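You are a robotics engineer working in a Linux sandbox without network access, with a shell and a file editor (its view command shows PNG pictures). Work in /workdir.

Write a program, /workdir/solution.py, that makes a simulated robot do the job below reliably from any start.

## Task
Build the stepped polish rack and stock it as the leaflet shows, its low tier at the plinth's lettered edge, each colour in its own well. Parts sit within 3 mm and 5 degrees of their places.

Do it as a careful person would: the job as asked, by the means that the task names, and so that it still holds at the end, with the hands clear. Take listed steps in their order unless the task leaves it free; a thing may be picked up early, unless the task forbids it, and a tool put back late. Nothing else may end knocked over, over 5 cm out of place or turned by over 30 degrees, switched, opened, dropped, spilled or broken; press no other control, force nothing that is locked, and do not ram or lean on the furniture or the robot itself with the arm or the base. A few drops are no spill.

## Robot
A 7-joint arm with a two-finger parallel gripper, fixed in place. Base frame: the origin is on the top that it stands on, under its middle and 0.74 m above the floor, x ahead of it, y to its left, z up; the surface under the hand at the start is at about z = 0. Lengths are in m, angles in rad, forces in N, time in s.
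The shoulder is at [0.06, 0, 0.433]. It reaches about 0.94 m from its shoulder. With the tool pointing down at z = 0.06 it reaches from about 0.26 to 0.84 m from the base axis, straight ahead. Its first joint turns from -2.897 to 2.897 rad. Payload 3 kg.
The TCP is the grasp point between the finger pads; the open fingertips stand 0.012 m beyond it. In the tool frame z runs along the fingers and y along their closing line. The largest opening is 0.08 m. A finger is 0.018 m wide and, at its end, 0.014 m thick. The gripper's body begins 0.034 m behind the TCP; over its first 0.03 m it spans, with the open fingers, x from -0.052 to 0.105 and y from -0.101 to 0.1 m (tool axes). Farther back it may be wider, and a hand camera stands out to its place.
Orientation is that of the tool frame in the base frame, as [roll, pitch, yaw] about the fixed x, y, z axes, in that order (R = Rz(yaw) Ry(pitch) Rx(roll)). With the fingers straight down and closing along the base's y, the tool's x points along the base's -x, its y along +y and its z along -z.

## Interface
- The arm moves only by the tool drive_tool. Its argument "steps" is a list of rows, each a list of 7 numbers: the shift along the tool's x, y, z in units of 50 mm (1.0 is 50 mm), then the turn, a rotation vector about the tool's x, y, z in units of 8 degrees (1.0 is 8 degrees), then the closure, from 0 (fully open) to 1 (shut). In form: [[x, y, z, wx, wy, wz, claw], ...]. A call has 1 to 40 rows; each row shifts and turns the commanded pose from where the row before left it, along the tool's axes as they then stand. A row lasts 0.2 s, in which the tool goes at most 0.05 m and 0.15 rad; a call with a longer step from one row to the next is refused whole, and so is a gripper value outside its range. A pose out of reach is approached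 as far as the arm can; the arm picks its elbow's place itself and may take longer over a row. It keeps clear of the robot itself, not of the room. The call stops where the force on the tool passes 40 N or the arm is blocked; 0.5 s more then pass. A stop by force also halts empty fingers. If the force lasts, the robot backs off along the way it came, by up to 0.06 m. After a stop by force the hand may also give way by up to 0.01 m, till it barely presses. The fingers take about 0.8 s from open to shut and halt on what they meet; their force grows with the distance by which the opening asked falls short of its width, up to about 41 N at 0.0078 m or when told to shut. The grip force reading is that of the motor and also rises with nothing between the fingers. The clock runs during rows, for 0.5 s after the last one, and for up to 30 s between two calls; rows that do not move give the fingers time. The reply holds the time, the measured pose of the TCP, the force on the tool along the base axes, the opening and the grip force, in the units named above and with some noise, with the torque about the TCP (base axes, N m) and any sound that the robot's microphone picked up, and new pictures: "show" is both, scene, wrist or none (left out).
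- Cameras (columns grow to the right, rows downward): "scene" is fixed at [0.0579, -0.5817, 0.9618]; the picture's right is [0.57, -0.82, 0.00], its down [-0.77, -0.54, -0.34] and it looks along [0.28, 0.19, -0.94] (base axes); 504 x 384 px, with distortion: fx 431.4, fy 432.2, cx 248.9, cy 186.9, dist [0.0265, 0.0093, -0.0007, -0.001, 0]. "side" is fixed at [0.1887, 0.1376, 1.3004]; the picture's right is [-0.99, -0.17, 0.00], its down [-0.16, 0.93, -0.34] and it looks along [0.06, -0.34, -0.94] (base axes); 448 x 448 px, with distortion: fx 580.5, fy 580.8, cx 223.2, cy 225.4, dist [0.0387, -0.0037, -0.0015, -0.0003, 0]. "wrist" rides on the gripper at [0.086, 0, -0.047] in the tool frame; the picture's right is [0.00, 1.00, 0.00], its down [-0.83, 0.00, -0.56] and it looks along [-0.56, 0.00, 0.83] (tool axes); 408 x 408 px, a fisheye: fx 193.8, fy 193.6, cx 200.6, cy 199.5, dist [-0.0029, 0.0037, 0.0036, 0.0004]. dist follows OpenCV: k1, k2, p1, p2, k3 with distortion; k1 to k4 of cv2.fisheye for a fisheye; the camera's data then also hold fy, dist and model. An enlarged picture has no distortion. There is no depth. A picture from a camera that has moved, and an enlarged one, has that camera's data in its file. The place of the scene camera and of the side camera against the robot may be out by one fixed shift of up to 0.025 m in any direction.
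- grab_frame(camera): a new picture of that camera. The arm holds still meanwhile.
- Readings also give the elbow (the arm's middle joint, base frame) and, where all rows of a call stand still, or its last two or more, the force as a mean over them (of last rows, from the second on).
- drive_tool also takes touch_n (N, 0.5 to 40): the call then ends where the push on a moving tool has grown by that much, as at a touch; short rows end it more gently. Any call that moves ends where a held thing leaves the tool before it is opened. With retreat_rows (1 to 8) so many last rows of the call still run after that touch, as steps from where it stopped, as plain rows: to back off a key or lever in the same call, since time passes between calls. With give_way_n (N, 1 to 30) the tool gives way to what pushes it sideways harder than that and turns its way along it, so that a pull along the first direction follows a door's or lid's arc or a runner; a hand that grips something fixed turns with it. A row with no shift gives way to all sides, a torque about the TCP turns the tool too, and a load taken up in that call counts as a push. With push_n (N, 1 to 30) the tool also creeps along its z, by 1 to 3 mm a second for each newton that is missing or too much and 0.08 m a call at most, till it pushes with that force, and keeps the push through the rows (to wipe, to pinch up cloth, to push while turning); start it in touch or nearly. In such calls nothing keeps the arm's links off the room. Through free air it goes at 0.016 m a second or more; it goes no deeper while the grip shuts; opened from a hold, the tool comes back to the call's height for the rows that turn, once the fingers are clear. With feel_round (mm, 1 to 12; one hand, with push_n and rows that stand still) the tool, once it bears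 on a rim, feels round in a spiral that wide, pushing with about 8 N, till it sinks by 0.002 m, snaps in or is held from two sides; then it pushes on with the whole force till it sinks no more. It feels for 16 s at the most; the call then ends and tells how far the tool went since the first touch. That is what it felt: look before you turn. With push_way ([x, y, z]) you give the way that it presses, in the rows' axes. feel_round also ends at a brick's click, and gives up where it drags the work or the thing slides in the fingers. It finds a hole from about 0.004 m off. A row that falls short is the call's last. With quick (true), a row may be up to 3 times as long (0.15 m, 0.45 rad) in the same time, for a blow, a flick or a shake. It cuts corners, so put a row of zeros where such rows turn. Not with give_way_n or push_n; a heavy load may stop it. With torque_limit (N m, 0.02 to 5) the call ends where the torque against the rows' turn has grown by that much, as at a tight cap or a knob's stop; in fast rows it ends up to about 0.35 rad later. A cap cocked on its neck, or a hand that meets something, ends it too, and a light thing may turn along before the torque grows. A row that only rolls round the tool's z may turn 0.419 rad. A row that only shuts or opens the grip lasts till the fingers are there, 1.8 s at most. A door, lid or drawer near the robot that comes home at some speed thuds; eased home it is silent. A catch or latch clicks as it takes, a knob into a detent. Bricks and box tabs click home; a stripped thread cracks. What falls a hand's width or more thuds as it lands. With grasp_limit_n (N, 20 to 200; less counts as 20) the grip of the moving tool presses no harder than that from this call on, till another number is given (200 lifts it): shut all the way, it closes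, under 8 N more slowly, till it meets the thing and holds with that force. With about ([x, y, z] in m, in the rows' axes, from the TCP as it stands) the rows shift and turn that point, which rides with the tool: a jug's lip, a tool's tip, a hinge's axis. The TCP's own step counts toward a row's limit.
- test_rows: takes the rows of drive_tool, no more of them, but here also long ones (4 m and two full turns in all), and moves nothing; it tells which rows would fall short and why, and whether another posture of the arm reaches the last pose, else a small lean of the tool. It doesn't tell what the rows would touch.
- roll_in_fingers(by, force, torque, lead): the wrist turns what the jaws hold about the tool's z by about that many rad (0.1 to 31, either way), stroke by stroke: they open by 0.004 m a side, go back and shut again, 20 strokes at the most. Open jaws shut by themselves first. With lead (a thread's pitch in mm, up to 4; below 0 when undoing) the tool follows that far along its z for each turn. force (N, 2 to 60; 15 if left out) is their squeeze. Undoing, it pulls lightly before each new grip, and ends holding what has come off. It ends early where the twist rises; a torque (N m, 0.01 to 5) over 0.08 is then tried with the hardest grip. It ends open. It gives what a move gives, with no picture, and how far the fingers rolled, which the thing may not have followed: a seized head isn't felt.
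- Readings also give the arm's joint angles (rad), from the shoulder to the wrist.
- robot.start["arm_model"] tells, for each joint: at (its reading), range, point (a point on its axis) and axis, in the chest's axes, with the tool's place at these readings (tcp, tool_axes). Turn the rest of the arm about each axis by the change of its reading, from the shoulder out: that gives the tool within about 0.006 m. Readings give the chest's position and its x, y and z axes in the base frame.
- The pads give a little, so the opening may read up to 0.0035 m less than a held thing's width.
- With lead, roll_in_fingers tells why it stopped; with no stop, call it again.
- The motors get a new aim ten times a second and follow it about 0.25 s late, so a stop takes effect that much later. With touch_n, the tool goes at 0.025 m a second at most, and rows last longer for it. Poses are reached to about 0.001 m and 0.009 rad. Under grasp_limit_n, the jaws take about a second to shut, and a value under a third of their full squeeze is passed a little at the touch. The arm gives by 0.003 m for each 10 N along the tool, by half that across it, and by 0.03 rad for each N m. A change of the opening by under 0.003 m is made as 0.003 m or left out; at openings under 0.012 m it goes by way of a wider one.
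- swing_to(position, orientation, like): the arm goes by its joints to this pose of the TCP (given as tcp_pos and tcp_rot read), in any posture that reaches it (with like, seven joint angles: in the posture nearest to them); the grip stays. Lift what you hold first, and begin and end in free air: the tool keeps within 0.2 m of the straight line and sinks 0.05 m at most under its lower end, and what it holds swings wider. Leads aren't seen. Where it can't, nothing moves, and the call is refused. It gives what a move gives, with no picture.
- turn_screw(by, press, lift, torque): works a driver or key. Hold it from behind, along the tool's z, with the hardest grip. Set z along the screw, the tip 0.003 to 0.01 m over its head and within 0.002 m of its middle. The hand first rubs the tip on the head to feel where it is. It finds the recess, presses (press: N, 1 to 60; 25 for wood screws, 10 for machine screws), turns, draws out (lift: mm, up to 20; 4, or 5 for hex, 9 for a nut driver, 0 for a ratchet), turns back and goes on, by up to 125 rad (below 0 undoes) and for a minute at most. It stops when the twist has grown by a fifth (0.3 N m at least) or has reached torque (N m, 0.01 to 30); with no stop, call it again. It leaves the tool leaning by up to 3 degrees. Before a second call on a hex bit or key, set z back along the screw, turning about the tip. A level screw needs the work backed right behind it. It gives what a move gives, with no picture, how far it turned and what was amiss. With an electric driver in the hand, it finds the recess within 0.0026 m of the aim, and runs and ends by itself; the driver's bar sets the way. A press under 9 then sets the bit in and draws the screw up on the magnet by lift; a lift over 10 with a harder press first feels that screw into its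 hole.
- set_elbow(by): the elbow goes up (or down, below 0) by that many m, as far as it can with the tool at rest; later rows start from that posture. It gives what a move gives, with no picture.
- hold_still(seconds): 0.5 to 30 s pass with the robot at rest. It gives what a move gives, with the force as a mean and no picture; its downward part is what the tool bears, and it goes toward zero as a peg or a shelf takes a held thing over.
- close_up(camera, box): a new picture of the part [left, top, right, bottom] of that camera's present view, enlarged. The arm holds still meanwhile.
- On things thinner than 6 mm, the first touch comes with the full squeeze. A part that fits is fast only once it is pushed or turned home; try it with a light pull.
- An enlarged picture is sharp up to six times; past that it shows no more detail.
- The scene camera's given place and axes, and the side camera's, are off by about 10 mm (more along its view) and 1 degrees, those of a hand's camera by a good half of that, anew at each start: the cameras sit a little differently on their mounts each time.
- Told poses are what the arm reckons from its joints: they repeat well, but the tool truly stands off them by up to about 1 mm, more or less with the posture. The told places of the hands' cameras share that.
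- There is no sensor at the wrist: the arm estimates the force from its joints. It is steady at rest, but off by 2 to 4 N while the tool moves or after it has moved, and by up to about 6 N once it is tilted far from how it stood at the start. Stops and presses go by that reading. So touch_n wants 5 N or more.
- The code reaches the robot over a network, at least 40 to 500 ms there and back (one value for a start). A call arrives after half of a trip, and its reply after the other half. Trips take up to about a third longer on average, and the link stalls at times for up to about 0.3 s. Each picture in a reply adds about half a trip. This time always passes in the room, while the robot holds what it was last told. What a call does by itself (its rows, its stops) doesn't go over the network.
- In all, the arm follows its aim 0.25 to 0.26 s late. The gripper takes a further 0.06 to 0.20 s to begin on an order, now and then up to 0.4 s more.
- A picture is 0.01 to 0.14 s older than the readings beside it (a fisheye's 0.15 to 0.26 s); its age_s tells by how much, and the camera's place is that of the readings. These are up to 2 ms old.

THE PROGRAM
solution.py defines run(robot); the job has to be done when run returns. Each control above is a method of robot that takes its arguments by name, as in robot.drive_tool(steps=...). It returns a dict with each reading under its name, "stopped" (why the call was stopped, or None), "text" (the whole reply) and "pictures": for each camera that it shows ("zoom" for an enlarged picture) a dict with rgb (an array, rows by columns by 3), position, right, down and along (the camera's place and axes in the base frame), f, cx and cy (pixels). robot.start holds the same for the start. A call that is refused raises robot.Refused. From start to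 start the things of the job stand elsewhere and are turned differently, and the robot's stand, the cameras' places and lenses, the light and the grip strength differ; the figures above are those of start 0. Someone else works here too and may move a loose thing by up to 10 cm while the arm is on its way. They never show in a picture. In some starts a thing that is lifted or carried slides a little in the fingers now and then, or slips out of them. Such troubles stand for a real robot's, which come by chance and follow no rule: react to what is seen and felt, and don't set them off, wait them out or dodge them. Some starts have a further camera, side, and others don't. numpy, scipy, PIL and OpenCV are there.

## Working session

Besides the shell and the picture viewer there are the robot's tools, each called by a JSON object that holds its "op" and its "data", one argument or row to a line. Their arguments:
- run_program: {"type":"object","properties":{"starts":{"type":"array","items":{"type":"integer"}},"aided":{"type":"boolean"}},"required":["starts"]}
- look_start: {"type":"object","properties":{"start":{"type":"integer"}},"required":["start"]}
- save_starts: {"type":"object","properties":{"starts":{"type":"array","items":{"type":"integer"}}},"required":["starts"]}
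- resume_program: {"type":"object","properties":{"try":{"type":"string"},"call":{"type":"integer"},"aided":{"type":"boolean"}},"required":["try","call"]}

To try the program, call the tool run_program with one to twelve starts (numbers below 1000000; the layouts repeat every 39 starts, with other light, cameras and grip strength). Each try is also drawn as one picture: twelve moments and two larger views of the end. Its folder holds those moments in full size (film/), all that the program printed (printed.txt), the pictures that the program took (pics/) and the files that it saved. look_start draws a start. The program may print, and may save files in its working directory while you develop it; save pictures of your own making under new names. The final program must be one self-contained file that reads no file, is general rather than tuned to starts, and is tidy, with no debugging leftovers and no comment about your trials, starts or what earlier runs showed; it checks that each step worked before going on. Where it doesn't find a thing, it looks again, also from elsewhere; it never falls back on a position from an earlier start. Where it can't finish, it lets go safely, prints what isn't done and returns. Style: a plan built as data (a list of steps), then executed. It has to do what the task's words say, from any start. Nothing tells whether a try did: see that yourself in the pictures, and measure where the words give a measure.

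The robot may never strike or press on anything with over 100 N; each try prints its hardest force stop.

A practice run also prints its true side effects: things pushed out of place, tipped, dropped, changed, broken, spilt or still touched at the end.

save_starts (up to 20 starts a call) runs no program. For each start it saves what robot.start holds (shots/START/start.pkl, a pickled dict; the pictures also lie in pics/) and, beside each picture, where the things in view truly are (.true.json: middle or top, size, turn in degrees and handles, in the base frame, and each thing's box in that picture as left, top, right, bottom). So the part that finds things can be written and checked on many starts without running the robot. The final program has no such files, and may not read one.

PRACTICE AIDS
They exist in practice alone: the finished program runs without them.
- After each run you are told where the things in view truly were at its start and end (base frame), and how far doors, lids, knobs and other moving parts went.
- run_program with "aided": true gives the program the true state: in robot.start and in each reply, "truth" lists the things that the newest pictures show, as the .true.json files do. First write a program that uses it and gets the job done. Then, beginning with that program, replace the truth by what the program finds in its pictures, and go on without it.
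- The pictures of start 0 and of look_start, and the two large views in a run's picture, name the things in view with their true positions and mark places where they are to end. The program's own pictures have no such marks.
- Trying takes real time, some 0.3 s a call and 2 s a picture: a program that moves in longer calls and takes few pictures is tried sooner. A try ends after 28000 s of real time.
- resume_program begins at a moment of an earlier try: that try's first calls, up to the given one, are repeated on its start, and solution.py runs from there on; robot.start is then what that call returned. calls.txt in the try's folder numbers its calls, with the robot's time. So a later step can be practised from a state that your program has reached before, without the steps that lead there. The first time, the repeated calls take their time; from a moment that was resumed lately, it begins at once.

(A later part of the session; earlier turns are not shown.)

```bash
cd /workdir; cat src/i_routes.py src/j_scout.py
```

```text
# ---------------------------------------------------------------- choosing grasps, routes and viewpoints

SLACK = 4.5 * MM
FOLDED = 2.96


@dataclass(eq=False)
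class Leg:
    """One end of a transfer: the part's pose there, the tool's way out as shifts, and the joints at its end."""
    pose: np.ndarray
    way: list
    cost: float
    joints: np.ndarray = None


@dataclass(eq=False)
class Transfer:
    part: Body
    grasp: Grasp
    take: Leg
    put: Leg

    @property
    def cost(self):
        return self.grasp.cost + self.take.cost + self.put.cost


def along(way, pose):
    return [shift(*step) @ pose for step in way]


def legs(kind, grasp, poses, ways, room, slack=0.0, touch=0.0):
    """The legs that the hand has room for if it may stay high by slack, and the part seem to graze things by touch;
    the cheapest first."""
    bare, laden = hand(grasp.opening), hand(grasp.width, (inverse(grasp.pose), kind.shape.solids))
    found = []
    for pose in poses:
        tool = pose @ grasp.pose
        if tool[2, 2] > -0.45 or carry(tool, fingertips(grasp.opening))[:, 2].min() < kind.shape.underside(pose) - 0.5 * MM:
            continue
        at_part = crowding(min(room.hand_gap(bare, shift(z=slack) @ tool), room.hand_gap(bare, backed_off(tool))), 0.012)
        for extra, way in ways if at_part < math.inf else []:
            route = along(way, tool)
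            passed = between(route[1], route[-1], 0.02)
            cost = extra + max(at_part, crowding(min(room.hand_gap(laden, p) for p in passed) + MM + touch, 0.008))
            found.append(Leg(pose, way, float(cost)))
            if cost <= extra + at_part:
                break
    return sorted((leg for leg in found if leg.cost < math.inf), key=lambda leg: leg.cost)


def best_leg(options, grasp, room, near, limit=math.inf):
    """The leg that is cheapest, and under a limit, once the arm's posture counts too; or None."""
    best = None
    for leg in options:
        if leg.cost >= limit:
            break
        cost, joints = room.posture(along(leg.way, leg.pose @ grasp.pose), near)
        if leg.cost + cost < limit:
            best, limit = Leg(leg.pose, leg.way, leg.cost + cost, joints), leg.cost + cost - 0.1
    return best


def ways_out(kind, place):
    """Straight up, up a little and then away from the robot or towards it, or aslant; each with its cost."""
    up, outward = (kind.depth + 0.008) * EZ, unit((place - SHOULDER) * (1, 1, 0))
    return ([(cost, [0 * up, up, up + rise * EZ + out * outward]) for cost, rise, out in
             ((0, 0.04, 0), (0.5, 0.04, 0.04), (1, 0.03, 0.08), (1, 0.04, -0.05))]
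            + [(12, [0 * up, aside, 2 * aside + 0.04 * EZ]) for aside in circle(0.02, 0.008, 8)])


def ways_in(step, seat):
    """From the seat up to where the part waits: inward of its mates, so that the camera sees them."""
    kind = step.kind
    inward = -np.sign(np.mean([point[0] for _, point, _ in step.mates]))
    hover = seat[:3, :3] @ (np.array(kind.hover) * (inward, 1, 1)) + kind.depth * EZ
    return [(0, [0 * EZ, hover[2] * EZ, hover]), (1, [0 * EZ, hover[2] * EZ]), (2, [0 * EZ, (kind.depth + 0.012) * EZ])]


def best_transfer(kind, rooms, targets, put_ways, joints, rough):
    """The cheapest way to bring one of the parts, each given with the room round it, to one of the targets; or None."""
    targets = [target @ twin for target in targets for twin in kind.twins]
    choices = [(grasp, part, kind.twins) for grasp in kind.grasps for part in rooms]
    choices += [(grasp, part, spins(1)) for part in rooms if part.astray or part.lean > 0.1 for grasp in improvised(kind, part.pose)]
    best, limit = None, math.inf
    for grasp, part, twins in sorted(choices, key=lambda choice: choice[0].cost):
        if grasp.cost < limit and (rough or not grasp.rough):
            room = rooms[part]
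            takes = legs(kind, grasp, [part.pose @ twin for twin in twins], ways_out(kind, part.place), room, touch=3 * MM * part.astray)
            puts = legs(kind, grasp.settled, targets, put_ways, room, SLACK * (kind is RAILS)) if takes else []
            take = best_leg(takes, grasp, room, joints, limit - grasp.cost - puts[0].cost) if puts else None
            put = best_leg(puts, grasp.settled, room, take.joints, limit - grasp.cost - take.cost) if take else None
            if put:
                best = Transfer(part, grasp, take, put)
                limit = best.cost - 0.1
    return best


def next_transfer(kind, rooms, stages, joints):
    """The transfer that brings a part to the earliest of the stages (targets, ways there), provided that it can be
    brought on from there to the first; or None."""
    for k, (targets, ways) in enumerate(stages):
        while transfer := best_transfer(kind, rooms, targets, ways, joints, rough=k > 0):
            moved = Body(kind.shape, transfer.put.pose, astray=True)
            if k == 0 or next_transfer(kind, {moved: rooms[transfer.part]}, stages[:k], transfer.put.joints):
                return transfer
            targets = [target for target in targets if not np.allclose(target[:3, 2:], moved.pose[:3, 2:])]
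    return None


def rises(room, solids, pose, joints):
    """The pose and ever higher ones to which the tool can go straight up; each with the joints there."""
    found = [(pose, joints)]
    near = min(room.gap_along(joints[None], solids), 0.01)
    for height in (0.025, 0.05, 0.08, 0.12, 0.17, 0.23):
        passed = follow(found[-1][1], between(found[-1][0], shift(z=height) @ pose, 0.02))
        if passed is None or passed[-1, 3] > max(FOLDED, joints[3]) or room.gap_along(passed, solids) < near - MM:
            break
        found.append((shift(z=height) @ pose, passed[-1]))
    return found


def swept(first, last):
    return np.linspace(first, last, 2 + int(np.abs(last - first).max() / 0.04))


def roominess(room, solids, pose):
    return min(room.hand_gap(solids, pose), solids.underside(pose) - 2 * TRAY_FLOOR)


def passable(room, solids, passed, margins):
    """Whether the hand keeps these margins in the postures passed, and the arm half as much."""
    return ((room.arm_gaps(passed) > margins / 2).all()
            and all(roominess(room, solids, pose) > margin for pose, margin in zip(forward(passed)[0], margins)))


def detour(room, solids, first, last, ample):
    """Postures that lead from first to last round all obstacles, found by growing a random tree from each; or None."""
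    ends = np.array([first, last])
    spare = np.array([min(roominess(room, solids, forward(end)[0][0]), 2 * room.arm_gaps(end)[0]) - MM for end in ends])

    def free(one, other):
        passed = swept(one, other)
        margins = (spare + 0.02 * np.abs(passed[:, None] - ends).max(2)).min(1)
        return passable(room, solids, passed, np.minimum(margins, ample))

    def nearest(tree, joints):
        return min(tree, key=lambda path: np.abs(path[-1] - joints) @ (2, 2, 1, 2, 1, 1, 0.5))

    random, trees = np.random.default_rng(0), [[[first]], [[last]]]
    for count in range(600):
        wish = first + (last - first) * random.uniform(0, 1, 7) + random.normal(0, 0.3, 7) - (0, 0.3, 0, 0.15, 0, 0, 0)
        path = nearest(trees[count % 2], wish)
        step = path[-1] + (wish - path[-1]) * min(1, random.uniform(0.1, 0.7) / np.abs(wish - path[-1]).max())
        step = np.clip(step, JOINT_RANGE[:, 0] + 0.05, JOINT_RANGE[:, 1] - 0.05)
        if free(path[-1], step):
            trees[count % 2].append(path + [step])
            other = nearest(trees[1 - count % 2], step)
            if free(step, other[-1]):
                stops = (path + [step] + other[::-1])[::-1 if count % 2 else 1]
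                kept = [0]
                while kept[-1] < len(stops) - 1:
                    kept.append(next(k for k in range(len(stops) - 1, kept[-1], -1) if free(stops[kept[-1]], stops[k])))
                return [stops[k] for k in kept[1:]]
    return None


def passage(room, solids, start, start_joints, end, end_joints):
    """The lowest roomy passage between two poses: the pose to climb to, the postures to swing to, and the pose
    at the last of these."""
    climbs, descents = rises(room, solids, start, start_joints), rises(room, solids, end, end_joints)
    pairs = sorted(itertools.product(range(len(climbs)), range(len(descents))), key=lambda pair: pair[0] ** 2 + pair[1] ** 2)
    for ample in (0.026, 0.014, 0.005):
        for (here, first), (there, last) in ((climbs[i], descents[j]) for i, j in pairs):
            passed = swept(first, last)
            if passable(room, solids, passed, np.full(len(passed), ample)):
                return here, [last], there
        (here, first), (there, last) = climbs[:3][-1], descents[:3][-1]
        stops = detour(room, solids, first, last, ample)
        if stops:
            return here, stops, there
    raise Hindrance("there is no clear way for the arm")


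def viewpoint(room, solids, target, eyes, screens, near):
    """The best tool pose and joints from which the camera, at one of the eyes (cost, place), sees the target; or None."""
    options = []
    for (extra, eye), azimuth, pitch in itertools.product(eyes, range(0, 360, 20), (0, 20, -20)):
        tool = leaning((0, 0, 0), azimuth, pitch)
        tool[:3, 3] = eye - carry(tool, MOUNT[:3, 3])
        sight = unit(carry(inverse(tool @ MOUNT), target))
        if sight[2] > 0.75 and sight[1] < 0.2 and all(
                clear_share(carry(inverse(b.pose), [target]), carry(inverse(b.pose), eye), b.shape.screens, MM) == 1 for b in screens):
            options.append((extra + 4 * (1 - sight[2]) + (pitch / 40) ** 2 + crowding(room.hand_gap(solids, tool) - 0.01), tool))
    best, least = None, math.inf
    for cost, tool in sorted(options, key=lambda option: option[0]):
        if cost >= least:
            break
        strained, joints = room.posture([tool], near)
        if cost + strained < least:
            best, least = (tool, joints), cost + strained
    return best


# ---------------------------------------------------------------- getting about and looking round

def lettering(plinth, sign, view):
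    """How much more upright strokes show in the middle of one of the plinth's long faces than beside it."""
    xs, zs = np.arange(-0.04, 0.04, 0.2 * MM), np.arange(0.005, 0.0145, 0.5 * MM)
    points = carry(plinth.pose, np.stack(np.meshgrid(xs, [sign * PLINTH_Y], zs), -1)[0])
    face = np.log(view.colours(view.pixels(points)).mean(2) + 8)
    strokes = (ndimage.gaussian_filter(face, (1.5, 2)) - ndimage.gaussian_filter(face, (10, 2))) ** 2
    seen = view.sees(points.reshape(-1, 3)).reshape(face.shape).all(1)
    middle, beside = seen & (np.abs(xs) < 0.012), seen & (np.abs(xs) > 0.022)
    return math.sqrt(strokes[middle].mean() / strokes[beside].mean()) if min(middle.sum(), beside.sum()) > 40 else None


class Scout:
    """Takes the hand and its camera about the work place, and keeps the bench's picture of it true."""

    def __init__(self, robot):
        self.arm, self.bench = Arm(robot), Bench()
        self.bench.ground.append(self.arm.pose[:3, 3])
        self.grasp = None
        self.bearings = itertools.cycle(np.array([90, 90, 55, 125]) * DEG)

    def solids(self):
        loads = [(inverse(self.grasp.pose), self.bench.held.shape.solids)] if self.bench.held else []
        return hand(self.arm.opening, *loads)

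    def look(self, points=(), field=0.07):
        """Pictures of the surroundings, in which a held part counts as a screen."""
        held = self.bench.held
        return [view.screened(view.tool @ inverse(self.grasp.pose), held.shape) if held else view for view in self.arm.look(points, field)]

    def travel(self, pose, joints):
        arm = self.arm
        try:
            here, stops, there = passage(self.bench.room(), self.solids(), arm.goal, arm.joints, pose, joints)
            arm.move(here)
            for stop in stops[:-1]:
                arm.swing(stop)
            arm.swing(stops[-1], there)
            arm.move(pose, stride=0.015)
        except Hindrance:
            self.bench.balks.append(pose)
            raise

    def overlook(self, place):
        """Takes the camera high over a place and looks down."""
        azimuth, radius = math.atan2(*(place - SHOULDER)[1::-1]), np.linalg.norm((place - SHOULDER)[:2])
        spot = SHOULDER * (1, 1, 0) + np.clip(radius, 0.33, 0.6) * heading(azimuth) + 0.32 * EZ
        pose = aim(spot, azimuth + math.pi, 20 * DEG)
        joints = self.bench.room().posture([pose], self.arm.joints)[1]
        if joints is None:
            return []
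        self.travel(pose, joints)
        return self.look()

    def peer(self, target, eyes, points=(), field=0.07, screens=()):
        """Looks at a target from the best of the eyes (cost, place) that the camera can get to."""
        for _ in range(3):
            spot = viewpoint(self.bench.room(), self.solids(), target, eyes, screens, self.arm.joints)
            if spot is None:
                break
            try:
                self.travel(*spot)
                return self.look(points, field)
            except Hindrance as hindrance:
                print(f"another viewpoint is needed: {hindrance}")
        return []

    def circle_round(self, place, height, count, points=(), field=0.07):
        """Looks at a place from that many sides, other ones each time, from about that height or more."""
        views = []
        for azimuth in np.arange(count) * 2 * math.pi / count + math.atan2(*(place - SHOULDER)[1::-1]) + next(self.bearings):
            eyes = [(12 * up + abs(swerve) + 20 * (0.08 - out), place * (1, 1, 0) + out * heading(azimuth + swerve) + (height + up) * EZ)
                    for up in (0, 0.05, 0.11) for swerve in (0, 0.6, -0.6) for out in (0.08, 0.04)]
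            views += self.peer(place, eyes, points, field)
        return views

    # ---- the first look round

    def survey(self):
        bench, views, visited = self.bench, [], []
        place, bench.fixtures = bench.ground[0], [UNSEEN]
        while place is not None:
            visited.append(place)
            for view in self.overlook(place):
                views.append(view)
                bench.loose = [b for b in bench.loose if b.shape in (PLINTH, TIER)]
                bench.add_landmarks(view)
                bench.calibrate(views, self.arm.mount, (12, 12, 8, 6, 4, 3, 2, 1.5, 1))
                bench.discover(views, np.mean(visited, 0), 0.62)
                bench.ground += [b.place for b in bench.bodies if b.shape in (PLINTH, TIER)]
            place = self.next_outlook(visited)
        if not bench.all_of(PLINTH):
            raise Absence("the plinth is not to be seen")
        bench.fixtures = []
        return views

    def next_outlook(self, visited):
        def remoteness(place):
            return min(np.linalg.norm((place - other)[:2]) for other in visited)

        places = [b.place for b in self.bench.bodies if b.shape is not LEAFLET]
        for group in ([PLINTH], [TIER, SIDE], [RAIL, BOTTLE]):
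            known = [b.place for b in self.bench.bodies if b.shape in group]
            if known and remoteness(np.median(known, 0)) > 0.12 and len(visited) < 6:
                self.bench.ground.append(np.median(known, 0))
                return np.median(known, 0)
        if self.bench.missing():
            fan = [SHOULDER * (1, 1, 0) + radius * heading(azimuth * DEG) for radius in (0.33, 0.5) for azimuth in range(-105, 106, 15)]
            fan = [p for p in fan if remoteness(p) > 0.15 and min(np.linalg.norm((p - q)[:2]) for q in places + visited[:1]) < 0.2]
            return min(fan, key=remoteness, default=None) if len(visited) < 9 else None
        return None

    def find_front(self, views):
        """Turns the plinth's axes so that its lettered face is the front."""
        bench = self.bench
        plinth = bench.all_of(PLINTH)[0]
        marks = {}
        for sign in (-1, 1):
            face = carry(plinth.pose, (0, sign * PLINTH_Y, PLINTH_TOP / 2))
            eyes = [(cost + abs(x) * 5, carry(plinth.pose, (x, sign * (PLINTH_Y + out), up))) for x in (0, -0.06, 0.06)
                    for cost, out, up in ((0, 0.09, 0.17), (0.3, 0.11, 0.22), (0.6, 0.06, 0.16), (1.2, 0.06, 0.21), (2, 0.04, 0.16))]
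            near = self.peer(face, eyes, [face], 0.09, [b for b in bench.bodies if b is not plinth])
            if near:
                views += near
                bench.calibrate(views, self.arm.mount, (6, 4, 3, 2, 1.5, 1, 0.7))
                marks[sign] = lettering(plinth, sign, views[-1])
        say("lettering", marks, plinth.support, "missing", [(s.name, c) for s, c in bench.missing()])
        votes = sum(sign * math.log(mark / 1.8) for sign, mark in marks.items() if mark)
        if abs(votes) < 0.2 or plinth.support < 0.5:
            bench.loose = []
            raise Trouble("the plinth's lettering cannot be made out")
        if votes > 0:
            plinth.pose = plinth.pose @ turn(EZ * math.pi)
        bench.loose = [b for b in bench.loose if b.shape in (PLINTH, TIER)]
        bench.discover(views, plinth.place, 0.62)
        bench.loose.remove(plinth)
        bench.built["plinth"] = plinth
        bench.ground += [point for b in bench.bodies if b.shape is not LEAFLET for point in carry(b.pose, b.shape.corners)]

    # ---- finding things again

    def search_rack(self):
        bench = self.bench
        views = self.circle_round(bench.built["plinth"].place, 0.38, 3)
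        bench.find_rack(views)
        if bench.rack_lost:
            raise Absence("the rack is not to be seen")
        bench.review(views)

    def search(self, step):
        """Looks for a step's part round its last place, however it may lie there, and then everywhere."""
        bench, sort = self.bench, step.sort
        fellows = [b for b in bench.loose + bench.vacated if b.shape is sort[0]] or [bench.built["plinth"]]
        place = bench.last_seen.get(sort, np.mean([b.place for b in fellows], 0)) * (1, 1, 0.5)
        top = max([0.12] + [carry(b.pose, b.shape.corners)[:, 2].max() for b in bench.built.values()])
        views = self.circle_round(place, top + 0.14, 3)
        if np.linalg.norm((place - bench.built["plinth"].place)[:2]) < 0.2:
            bench.find_rack(views)
            if self.note_seated(step, views):
                return
        bench.review(views)
        bench.discover(views, place, 0.3, sure=0.6)
        if sort in bench.missing():
            guesses = bench.half_seated(step, views) + bench.rummage(views, place, 0.13, sort)
            self.examine(sorted(guesses, key=lambda body: -body.merit), views)
        if sort in bench.missing():
            known = np.array([b.place for b in bench.bodies + bench.vacated if b.shape is not LEAFLET])
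            for spot in (known[known[:, 1].argmin()], bench.built["plinth"].place, known[known[:, 1].argmax()]):
                views += self.overlook(spot)
            bench.review(views)
            bench.discover(views, place, 0.62)
        if sort in bench.missing():
            self.examine(bench.rummage(views, place, 0.3, sort), views)
        if sort in bench.missing():
            raise Absence("the part is not to be seen")

    def examine(self, guesses, views):
        """Takes a closer look at the likeliest guesses, and admits the first that stands it."""
        bench = self.bench
        for _ in range(2):
            say("   guesses", [(np.round(b.place * 1000), round(b.support, 2), round(b.evidence)) for b in guesses[:6]])
            if not guesses or guesses[0].support < 0.35:
                return
            place, shape = guesses[0].place, guesses[0].shape
            alike = [b for b in guesses if np.linalg.norm(b.place - place) < 0.04]
            guesses = [b for b in guesses if b not in alike]
            bench.fixtures.append(alike[0])
            try:
                near = self.circle_round(place, place[2] + 0.16, 2, [place], 2.2 * np.abs(shape.corners - shape.middle).max())
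            finally:
                bench.fixtures.remove(alike[0])
            near, far = ([view.unexplained(bench.bodies) for view in group] for group in (near, views))
            for body in alike[:8]:
                fit([upright(body, 4, 8)], far + near, bench.bodies, (4, 2.5, 1.5, 1, 0.7))
                judge(body, near, bench.bodies + [body])
                body.views = tuple(near)
            best = max(alike[:8], key=lambda body: body.merit)
            say("   examined", best.place * 1000, best.pose[2, :3], "%.2f %.0f" % (best.support, best.evidence))
            bench.admit(best, views + near, 0.45)
            if best in bench.loose:
                return

    def inspect(self):
        """Looks the rack over from its front, and strikes off those of its uppermost parts that are not in their seats."""
        bench, views = self.bench, []
        rack = bench.built["plinth"].pose
        for x in (-0.05, 0.05):
            eyes = [(cost, carry(rack, (x, y, z))) for cost, y, z in ((0, -0.13, 0.27), (0.5, -0.09, 0.29), (1.5, -0.03, 0.31), (3, 0.05, 0.33))]
            views += self.peer(carry(rack, (0, 0, 0.1)), eyes, [carry(rack, (x, 0, 0.11))], 0.15)
        bench.find_rack(views)
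        done = [step for step in PLAN if step.name in bench.built]
        for step in done:
            if not any(step.name in other.hosts for other in done) and not self.note_seated(step, views):
                place = bench.built[step.name].place
                if not self.note_seated(step, self.circle_round(place, place[2] + 0.19, 2, [place], 0.16)):
                    bench.lose(bench.built[step.name])
        bench.shaken = False

    def note_seated(self, step, views):
        """Counts a step as done if the views show its part in its seat; gives the part as they show it."""
        part = None if self.bench.rack_lost else self.bench.seated(step, views)
        if part:
            self.bench.built[step.name] = Body(part.shape, self.bench.seat(step), part.colour)
        return part
```

```bash
cd /workdir; cat src/b_shapes.py src/f_control.py
```

```text
# ---------------------------------------------------------------- the parts

class Shape:
    """A thing in its own axes: boxes that enclose it, boxes that block the view, the edges it is known by, the ways
    it usually rests, those it may lie flat after a fall, those it may lean on other things, its holder, and the
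    form of it that is fitted from close by. After a fall it is sought by its clue, about which it has these settings."""

    def __init__(self, name, solids, screens=None):
        self.name = name
        self.solids = solids
        self.screens = solids if screens is None else screens
        self.body = Solids([(np.eye(4), solids)])
        self.samples = np.zeros((0, 17))
        self.patches = []
        self.rests, self.falls, self.leans, self.holder, self.close = [np.eye(4)], [], [], None, self
        self.clue, self.settings = self, [np.eye(4)]
        self.corners = np.array([corner for solid in solids for corner in itertools.product(*solid.T)])
        self.middle = (self.corners.min(0) + self.corners.max(0)) / 2

    def underside(self, pose):
        return carry(pose, self.corners)[:, 2].min()

    def lowered(self, pose, floor=0.0):
        """The pose moved up or down till the shape just touches a floor."""
        return shift(z=floor - self.underside(pose)) @ pose

    def include(self, other, place):
        """Takes in the edges of another shape that stands at a place."""
        self.samples = np.vstack([self.samples, other.samples + np.r_[place, np.zeros(14)]])

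    def patch(self, points, tone, weight):
        """Points that show this tone, or with a weight below zero, that lie beside the thing and don't."""
        self.patches += [(np.array(point, float), tone, weight / len(points)) for point in points]

    def _add(self, points, tangents, outward=0.0, bright=0.0, radius=0.0, weight=1.0, flank=0.0, tinted=0.0, arc=0.0):
        rows = np.zeros((len(points), 17))
        rows[:, 0:3], rows[:, 3:6], rows[:, 6:9], rows[:, 9:12] = points, tangents, outward, bright
        rows[:, 12:16], rows[:, 16] = (radius, weight, flank, tinted), arc
        self.samples = np.vstack([self.samples, rows])

    def line(self, start, end, spacing=2.5 * MM, **kind):
        start, end = np.array(start, float), np.array(end, float)
        count = max(2, round(np.linalg.norm(end - start) / spacing))
        shares = (np.arange(count)[:, None] + 0.5) / count
        self._add(start + shares * (end - start), unit(end - start), **kind)

    def rectangle(self, x, y, z, brighter=0.0, spacing=2.5 * MM, weight=1.0):
        """A level rectangle that is brighter inside (1), outside (-1) or either (0)."""
        for side, sign in ((0, 1), (1, -1)):
            self.line((x[0], y[side], z), (x[1], y[side], z), spacing, bright=EY * sign * brighter, weight=weight)
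            self.line((x[side], y[0], z), (x[side], y[1], z), spacing, bright=EX * sign * brighter, weight=weight)

    def ring(self, centre, radius, count, brighter=0.0, outer=False, **kind):
        """A level circle; of an outer one, only the half towards the eye shows."""
        spokes = circle(1, 0, count)
        self._add(np.array(centre) + radius * spokes, np.cross(EZ, spokes), outer * spokes, -brighter * spokes, **kind)

    def knob(self, centre, direction, radius, count, limit, **kind):
        """The outline of something round that points in a direction; it counts unless the sight runs more than limit that way."""
        self._add([centre] * count, 0.0, direction, radius=radius, flank=limit, arc=np.linspace(-0.7, 0.7, count), **kind)

    def tube(self, start, end, radius, spacing=2.5 * MM, **kind):
        """The two outlines of a cylinder."""
        for flank in (1.0, -1.0):
            self.line(start, end, spacing, radius=radius, flank=flank, **kind)

    def bevel(self, start, end, face, other, radius, **kind):
        """An eased edge between two faces with these normals."""
        corner = np.array(face, float) + other
        self.line(start - radius * corner, end - radius * corner, outward=unit(corner), radius=radius, **kind)

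    def edges(self, eye):
        """Points, tangents, brighter sides, weights and tint flags of the edges as seen from eye."""
        rows = self.samples
        centres, tangents, outward = rows[:, 0:3], rows[:, 3:6], rows[:, 6:9]
        radius, weight, flank, arc = rows[:, 12:13], rows[:, 13], rows[:, 14:15], rows[:, 16:17]
        sight, knob = unit(centres - eye), ~tangents.any(1, keepdims=True)
        crown = unit(np.cross(sight, outward))
        tangents = np.where(knob, crown * np.cos(arc) + np.cross(sight, crown) * np.sin(arc), tangents)
        sideways = unit(np.cross(tangents, sight))
        facing = dot(sideways, outward)[:, None]
        crease = (flank == 0) & (radius > 0) & (np.abs(facing) < math.sqrt(0.5))
        normal = np.where(crease, outward, sideways * np.where(knob | (flank == 0), np.sign(facing), flank))
        away = dot(sight, outward)[:, None]
        weight = weight * np.where(crease, 0.15, np.where(knob, (away > -0.2) & (away < flank), (radius > 0) | (away <= 0)))[:, 0]
        return centres + radius * normal, tangents, rows[:, 9:12], weight, rows[:, 15] > 0


# The kit's measures. Each part has its origin in the middle of its foot, x along the rack and y towards its back.
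PLINTH_X, PLINTH_Y, PLINTH_TOP = 106 * MM, 86 * MM, 19 * MM
SIDE_X, SLOT_X, SLOT_Y, SLOT_DEPTH = 85 * MM, 5.5 * MM, 75.5 * MM, 12 * MM
SIDE_HALF, STEP_RUN, STEP_TOPS = 5 * MM, 50 * MM, (34 * MM, 69 * MM, 104 * MM)
PIN_RADIUS, PIN_HEIGHT = 3 * MM, 12 * MM
TIER_X, TIER_Y, TIER_TOP = 100 * MM, 23.5 * MM, 15 * MM
LEG_X, LEG_Y, LEG_DEPTH = 70 * MM, -16 * MM, 11.5 * MM
WELL_X, WELL_Y, WELL_RADIUS, WELL_DEPTH = 47 * MM, 4 * MM, 14.6 * MM, 11 * MM
BAR_HEIGHT, BAR_RADIUS, BEND = 34.5 * MM, 2.4 * MM, 5 * MM
BOTTLE_RADIUS, CAP_RADIUS, CAP_FOOT, CAP_TOP = 14 * MM, 7.5 * MM, 37 * MM, 68.3 * MM
TRAY_FLOOR = 8 * MM
LEAFLET_HALF, LEAFLET_LENGTH, LEAFLET_SLOPE = 0.21, 0.31, 60 * DEG
ROLLS = [turn(EX * roll * DEG) for roll in range(0, 360, 15)]


def slab(x, y, z):
    return box((-x, x), (-y, y), z)


def circle(radius, z, count):
    return np.array([radius * heading(2 * math.pi * k / count) + z * EZ for k in range(count)])


def brass_clue(along, beyond):
    """Bits of brass at these places along x, with none beside them or at the places beyond."""
    shape = Shape("clue", [slab(max(along), MM, (-MM, MM))])
    shape.patch([x * EX for x in along], "glint", 1.0)
    shape.patch([(x, y, 0) for x in along for y in (-0.011, 0.011)], "glint", -0.6)
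    shape.patch([x * EX for x in beyond], "glint", -0.3)
    shape.leans = [turn(EY * slope * DEG) for slope in range(0, 78, 6)]
    return shape


def plinth_shape():
    shape = Shape("plinth", [slab(PLINTH_X, PLINTH_Y, (0, PLINTH_TOP))])
    shape.rectangle((-PLINTH_X, PLINTH_X), (-PLINTH_Y, PLINTH_Y), PLINTH_TOP, weight=0.5)
    for x in (-SIDE_X, SIDE_X):
        shape.rectangle((x - SLOT_X, x + SLOT_X), (-SLOT_Y, SLOT_Y), PLINTH_TOP, brighter=-1)
    return shape


def pin_foot(step):
    return np.array([0, (step - 1) * STEP_RUN, STEP_TOPS[step]])


def side_shape():
    back, eased = 1.5 * STEP_RUN, 0.7 * MM
    boards = [box((-SIDE_HALF, SIDE_HALF), ((k - 1.5) * STEP_RUN, back), (0, top)) for k, top in enumerate(STEP_TOPS)]
    pins = [slab(PIN_RADIUS, PIN_RADIUS, (0, PIN_HEIGHT)) + pin_foot(k) for k in range(3)]
    shape = Shape("side", boards + pins, boards)
    corners = [(-back, 0.012, -EY)]
    for k, top in enumerate(STEP_TOPS):
        corners += [((k - 1.5) * STEP_RUN, top, EZ), ((k - 0.5) * STEP_RUN, top, -EY if k < 2 else EY)]
        shape.tube(pin_foot(k) + EZ * MM, pin_foot(k) + EZ * 10 * MM, PIN_RADIUS, spacing=1.5 * MM, tinted=1)
        nose = np.array([0, (k - 1.5) * STEP_RUN, top])
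        shape.bevel(nose - 4 * MM * EX, nose + 4 * MM * EX, EZ, -EY, eased, spacing=1.5 * MM)
    corners.append((back, 0.004, EY))
    for (y0, z0, face), (y1, z1, _) in zip(corners, corners[1:]):
        for sign in (1, -1):
            start, end = np.array([[sign * SIDE_HALF, y0, z0], [sign * SIDE_HALF, y1, z1]])
            trim = 2 * MM * unit(end - start)
            shape.bevel(start + trim, end - trim, sign * EX, face, eased)
    for sign in (1, -1):
        start, end = np.array([[sign * SIDE_HALF, y, 0] for y in (0.002 - back, back - 0.002)])
        shape.bevel(start, end, sign * EX, -EZ, eased, spacing=4 * MM, weight=0.6)
    crest = np.array([0, back, STEP_TOPS[2]])
    shape.bevel(crest - 4 * MM * EX, crest + 4 * MM * EX, EZ, EY, eased, spacing=1.5 * MM)
    shape.patch([pin_foot(k) + y * EY for k in range(3) for y in (-0.017, 0.017)], "wood", 0.4)
    shape.patch([(0, y, 0.01) for y in (-0.068, -0.05, 0.05, 0.068)], "wood", 0.3)
    shape.patch([(x, y, 0.01) for x in (-0.014, 0.014) for y in (-0.085, -0.06, 0.085)], "wood", -0.4)
    shape.falls = [shape.lowered(turn(EY * angle * DEG)) for angle in (90, -90)]
    rise = pin_foot(2) - pin_foot(1)
    pin_row = level(*pin_foot(1) + PIN_HEIGHT / 2 * EZ, math.pi / 2) @ turn(-EY * math.atan2(rise[2], rise[1]))
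    shape.clue = brass_clue(np.array([-1, 0, 1]) * np.linalg.norm(rise), (-0.045, -0.018, 0.018, 0.045))
    shape.settings = [turn(EZ * end) @ roll @ inverse(pin_row) for end in (0, math.pi) for roll in ROLLS]
    shape.holder = Shape("jaws", [slab(0.01, 0.05, (0, 0.015))])
    return shape


def tier_shape():
    shape = Shape("tier", [slab(TIER_X, TIER_Y, (0, TIER_TOP))])
    shape.rectangle((-TIER_X, TIER_X), (-TIER_Y, TIER_Y), TIER_TOP, brighter=1)
    for sign in (1, -1):
        shape.ring((sign * SIDE_X, 0, TIER_TOP), 3.5 * MM, 16, brighter=-1)
        shape.ring((sign * LEG_X, LEG_Y, TIER_TOP), 2.9 * MM, 16, brighter=-1)
    for x in (-WELL_X, 0, WELL_X):
        shape.ring((x, WELL_Y, TIER_TOP), WELL_RADIUS, 32, brighter=-1)
    shape.rectangle((-TIER_X, TIER_X), (-TIER_Y, TIER_Y), 0, spacing=4 * MM, weight=0.3)
    for x in (-SIDE_X, SIDE_X):
        shape.ring((x, 0, 0), 3.5 * MM, 16, brighter=-1, weight=0.3)
    shape.falls = [shape.lowered(turn(EX * angle * DEG)) for angle in (180, 90, -90)]
    shape.leans = [turn(EY * slope * DEG) @ roll for slope in range(0, 55, 9) for roll in ROLLS[::2]]
    shape.settings = [np.eye(4), turn(EZ * math.pi)] + [shift(z=TIER_TOP) @ turn(axis * math.pi) for axis in (EX, EY)]
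    return shape


def rail_shape(tubes=1.0):
    """Seen along its plane a rail is told by its ends alone, so from close by its tubes weigh little."""
    bar = slab(LEG_X + BAR_RADIUS, BAR_RADIUS, (BAR_HEIGHT - BAR_RADIUS, BAR_HEIGHT + BAR_RADIUS))
    legs = [slab(BAR_RADIUS, BAR_RADIUS, (0, BAR_HEIGHT)) + x * EX for x in (-LEG_X, LEG_X)]
    core = 0.9 * BAR_RADIUS
    cores = [slab(LEG_X - BEND, core, (BAR_HEIGHT - core, BAR_HEIGHT + core))]
    cores += [slab(core, core, (3 * MM, BAR_HEIGHT - BEND)) + x * EX for x in (-LEG_X, LEG_X)]
    shape = Shape("rail", [bar] + legs, cores)
    shape.tube((7 * MM - LEG_X, 0, BAR_HEIGHT), (LEG_X - 7 * MM, 0, BAR_HEIGHT), BAR_RADIUS, tinted=1, weight=tubes)
    for x in (-LEG_X, LEG_X):
        shape.tube((x, 0, 12 * MM), (x, 0, 28 * MM), BAR_RADIUS, spacing=1.5 * MM, tinted=1, weight=tubes)
        shape.tube((x, 0, 2 * MM), (x, 0, 12 * MM), BAR_RADIUS, spacing=1.5 * MM, tinted=1, weight=0.7 * tubes)
        shape.knob((x, 0, MM), -EZ, BAR_RADIUS, 8, 1.1, tinted=1)
        for angle in np.arange(5, 90, 20) * DEG:
            spoke = np.array([np.sign(x) * math.cos(angle), 0, math.sin(angle)])
            shape.knob((x - np.sign(x) * BEND, 0, BAR_HEIGHT - BEND) + BEND * spoke, spoke, BAR_RADIUS, 5, 0.2, tinted=1, weight=1.5)
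    along = np.linspace(4 * MM - LEG_X, LEG_X - 4 * MM, 12)
    shape.patch([(x, 0, BAR_HEIGHT) for x in along], "brass", 1.0)
    shape.patch([(x, y, BAR_HEIGHT) for x in along[1::2] for y in (-0.009, 0.009)], "brass", -1.0)
    for reach, weight in ((-2 * MM, 0.2), (7 * MM, -0.2)):
        shape.patch([(sign * (LEG_X + reach), 0, BAR_HEIGHT) for sign in (1, -1)], "brass", weight)
    shape.falls = [shape.lowered(turn(EX * 90 * DEG))]
    shape.clue = brass_clue(np.linspace(2 * MM - LEG_X, LEG_X - 2 * MM, 16), (-LEG_X - 0.008, LEG_X + 0.008))
    shape.settings = [roll @ shift(z=-BAR_HEIGHT) for roll in ROLLS]
    shape.holder = Shape("bushings", [slab(0.0075, 0.0075, (0, 0.012)) + x * EX for x in (-LEG_X, LEG_X)])
    for x in (-LEG_X, LEG_X):
        shape.holder.ring((x, 0, 0.0124), 2.9 * MM, 16, brighter=-1)
        shape.holder.ring((x, 0, 0.0124), 7.7 * MM, 24, weight=0.3)
    return shape


def bottle_shape():
    def boxes(x, y, shoulder):
        return [slab(x * BOTTLE_RADIUS, y * BOTTLE_RADIUS, (0, shoulder)), slab(x * CAP_RADIUS, y * CAP_RADIUS, (CAP_FOOT, CAP_TOP))]

    cores = [core for x, y in ((0.72, 0.72), (0.94, 0.4), (0.4, 0.94)) for core in boxes(x, y, 0.032)]
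    shape = Shape("bottle", boxes(0.95, 0.95, CAP_FOOT), cores)
    shape.tube((0, 0, 4 * MM), (0, 0, 30 * MM), BOTTLE_RADIUS + 0.1 * MM, spacing=1.5 * MM)
    shape.tube((0, 0, CAP_FOOT + 2 * MM), (0, 0, CAP_TOP - 2 * MM), CAP_RADIUS, spacing=1.5 * MM)
    shape.ring((0, 0, CAP_TOP), 6 * MM, 24)
    shape.ring((0, 0, CAP_FOOT), CAP_RADIUS, 32, outer=True)
    shape.ring((0, 0, 34.7 * MM), 12.5 * MM, 32, outer=True, weight=0.5)
    shape.ring((0, 0, 1.6 * MM), BOTTLE_RADIUS, 40, outer=True)
    shape.patch(np.vstack([circle(0.010, 0.01, 6), circle(0.010, 0.03, 6)]), "polish", 1.0)
    shape.patch(np.vstack([circle(0.022, 0.01, 8), circle(0.022, 0.03, 8)]), "polish", -1.0)
    shape.patch(np.vstack([circle(0.005, 0.05, 4), circle(0.005, 0.058, 4)]), "white", 0.25)
    shape.corners = np.vstack([circle(BOTTLE_RADIUS, 0, 24), circle(BOTTLE_RADIUS, 0.031, 24), circle(CAP_RADIUS, CAP_TOP, 24)])
    shape.rests.append(shape.lowered(turn(EX * 90 * DEG)))
    shape.leans = [turn(EX * roll * DEG) for roll in range(0, 181, 18)]
    return shape


def leaflet_shape():
    half, length = LEAFLET_HALF, LEAFLET_LENGTH
    shape = Shape("leaflet", [box((-half, half), (0, length), (-0.01, 0))])
    shape.line((-half, 0, 0), (half, 0, 0), 4 * MM, bright=EY)
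    for sign in (1, -1):
        shape.line((sign * half, 0, 0), (sign * half, 0.6 * length, 0), 6 * MM, bright=-sign * EX)
    across = np.linspace(0.008 - half, half - 0.008, 8)
    shape.patch([(x, y, 0) for x in across for y in (0.008, 0.12)], "white", 0.4)
    shape.patch([(x, -0.016, 0) for x in across] + [(x, 0.01, 0) for x in across[[0, -1]] * 1.12], "white", -0.4)
    shape.corners = shape.corners * (1, 1, 0)
    shape.rests = [turn(EX * LEAFLET_SLOPE)]
    return shape


PLINTH, SIDE, TIER, RAIL, BOTTLE = plinth_shape(), side_shape(), tier_shape(), rail_shape(), bottle_shape()
LEAFLET, RAIL.close = leaflet_shape(), rail_shape(0.1)


# ---------------------------------------------------------------- commanding the robot

WIDEST = 0.08


class Trouble(Exception):
    """Something did not go as planned; the step that met it is tried again."""
    weight = 1


class Absence(Trouble):
    """A thing was not found in a thorough search."""
    weight = 3


class Impasse(Trouble):
    """There is no way to go on with a step as things stand."""
    weight = 6


class Hindrance(Trouble):
    """The arm did not get to where it was sent."""


class Arm:
    """The robot's controls in terms of poses, with its latest readings."""

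    def __init__(self, robot):
        self.robot = robot
        self.mount = Body(None, np.eye(4))
        self.claw = 0.0
        self.holding = None
        self._note(robot.start, None)

    def _note(self, reply, goal):
        self.pose = shift(*reply["tcp_pos"])
        self.pose[:3, :3] = Rotation.from_euler("xyz", reply["tcp_rot"]).as_matrix()
        self.joints = np.array(reply["joint angles"], float)
        self.opening = float(reply["gripper_width"])
        self.stopped = reply["stopped"]
        shortfall = np.max(np.array(gap(self.pose, goal)) / (1.5 * MM, 0.015)) if goal is not None else math.inf
        self.goal = self.pose if self.stopped or shortfall > 1 else goal
        if self.holding is not None and (self.opening < self.holding / 3 or "left the tool" in (self.stopped or "")):
            self.holding = None
            raise Trouble("the part slipped out of the fingers")
        if "blocked" in (self.stopped or "") or (goal is not None and not self.stopped and shortfall > 3):
            raise Hindrance(f"the arm falls short ({self.stopped or 'out of reach'})")
        return not self.stopped

    def swing(self, joints, pose=None, splits=2):
        """Goes by the joints to a posture: in halves if the robot finds no way there, and at last by rows."""
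        pose = forward(joints)[0][0] if pose is None else pose
        angles = Rotation.from_matrix(pose[:3, :3]).as_euler("xyz")
        try:
            reply = self.robot.swing_to(position=pose[:3, 3].tolist(), orientation=angles.tolist(), like=joints.tolist())
        except self.robot.Refused:
            if splits:
                self.swing((self.joints + joints) / 2, None, splits - 1)
                self.swing(joints, pose, splits - 1)
            else:
                self.move(*forward(np.linspace(self.joints, joints, 8)[1:-1])[0], pose)
        else:
            if not self._note(reply, pose):
                raise Hindrance(f"the arm was held up ({self.stopped})")

    def drive(self, *route, stride=0.025, **options):
        """Moves straight from pose to pose; tells whether the tool got through without a stop."""
        poses = [self.goal]
        for pose in route:
            if max(gap(poses[-1], pose)) > 0.02 * MM:
                poses += between(poses[-1], pose, stride, 4 * stride)
        rows = [offset(a, b) / np.repeat([0.05, 8 * DEG], 3) for a, b in zip(poses, poses[1:])]
        for first in range(0, len(rows), 40):
            steps = [row.tolist() + [self.claw] for row in rows[first:first + 40]]
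            if not self._note(self.robot.drive_tool(steps=steps, **options), poses[first + len(steps)]):
                return False
        return True

    def move(self, *route, **options):
        """Like drive, where a stop means trouble."""
        if not self.drive(*route, **options):
            raise Hindrance(f"the hand was held up ({self.stopped})")

    def set_fingers(self, opening):
        claw, self.holding = float(np.clip(1 - opening / WIDEST, 0, 1)), None
        if claw != self.claw:
            self.claw = claw
            self._note(self.robot.drive_tool(steps=[[0.0] * 6 + [claw]]), self.goal)

    def look(self, points=(), field=0.07):
        """A whole picture, then enlarged ones that cover the points with fields about that wide."""
        self._note(self.robot.hold_still(seconds=0.5), self.goal)
        whole = View(self.robot.grab_frame(camera="wrist")["pictures"]["wrist"], self.opening, self.mount)
        return [whole] + self.zoom(whole, points, field)

    def zoom(self, whole, points, field=0.07):
        views = []
        for point in points:
            pixel = whole.pixels(point)
            if whole.framed(pixel, 10) and not any(view.framed(view.pixels(point), 70) for view in views):
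                half = np.clip(whole.focal[0] * field / 2 / np.linalg.norm(point - whole.pose[:3, 3]), 30, 75)
                centre = np.clip(pixel, half, whole.size - half)
                reply = self.robot.close_up(camera="wrist", box=[int(v) for v in np.r_[centre - half, centre + half]])
                views.append(View(reply["pictures"]["zoom"], self.opening, self.mount))
        return views
```

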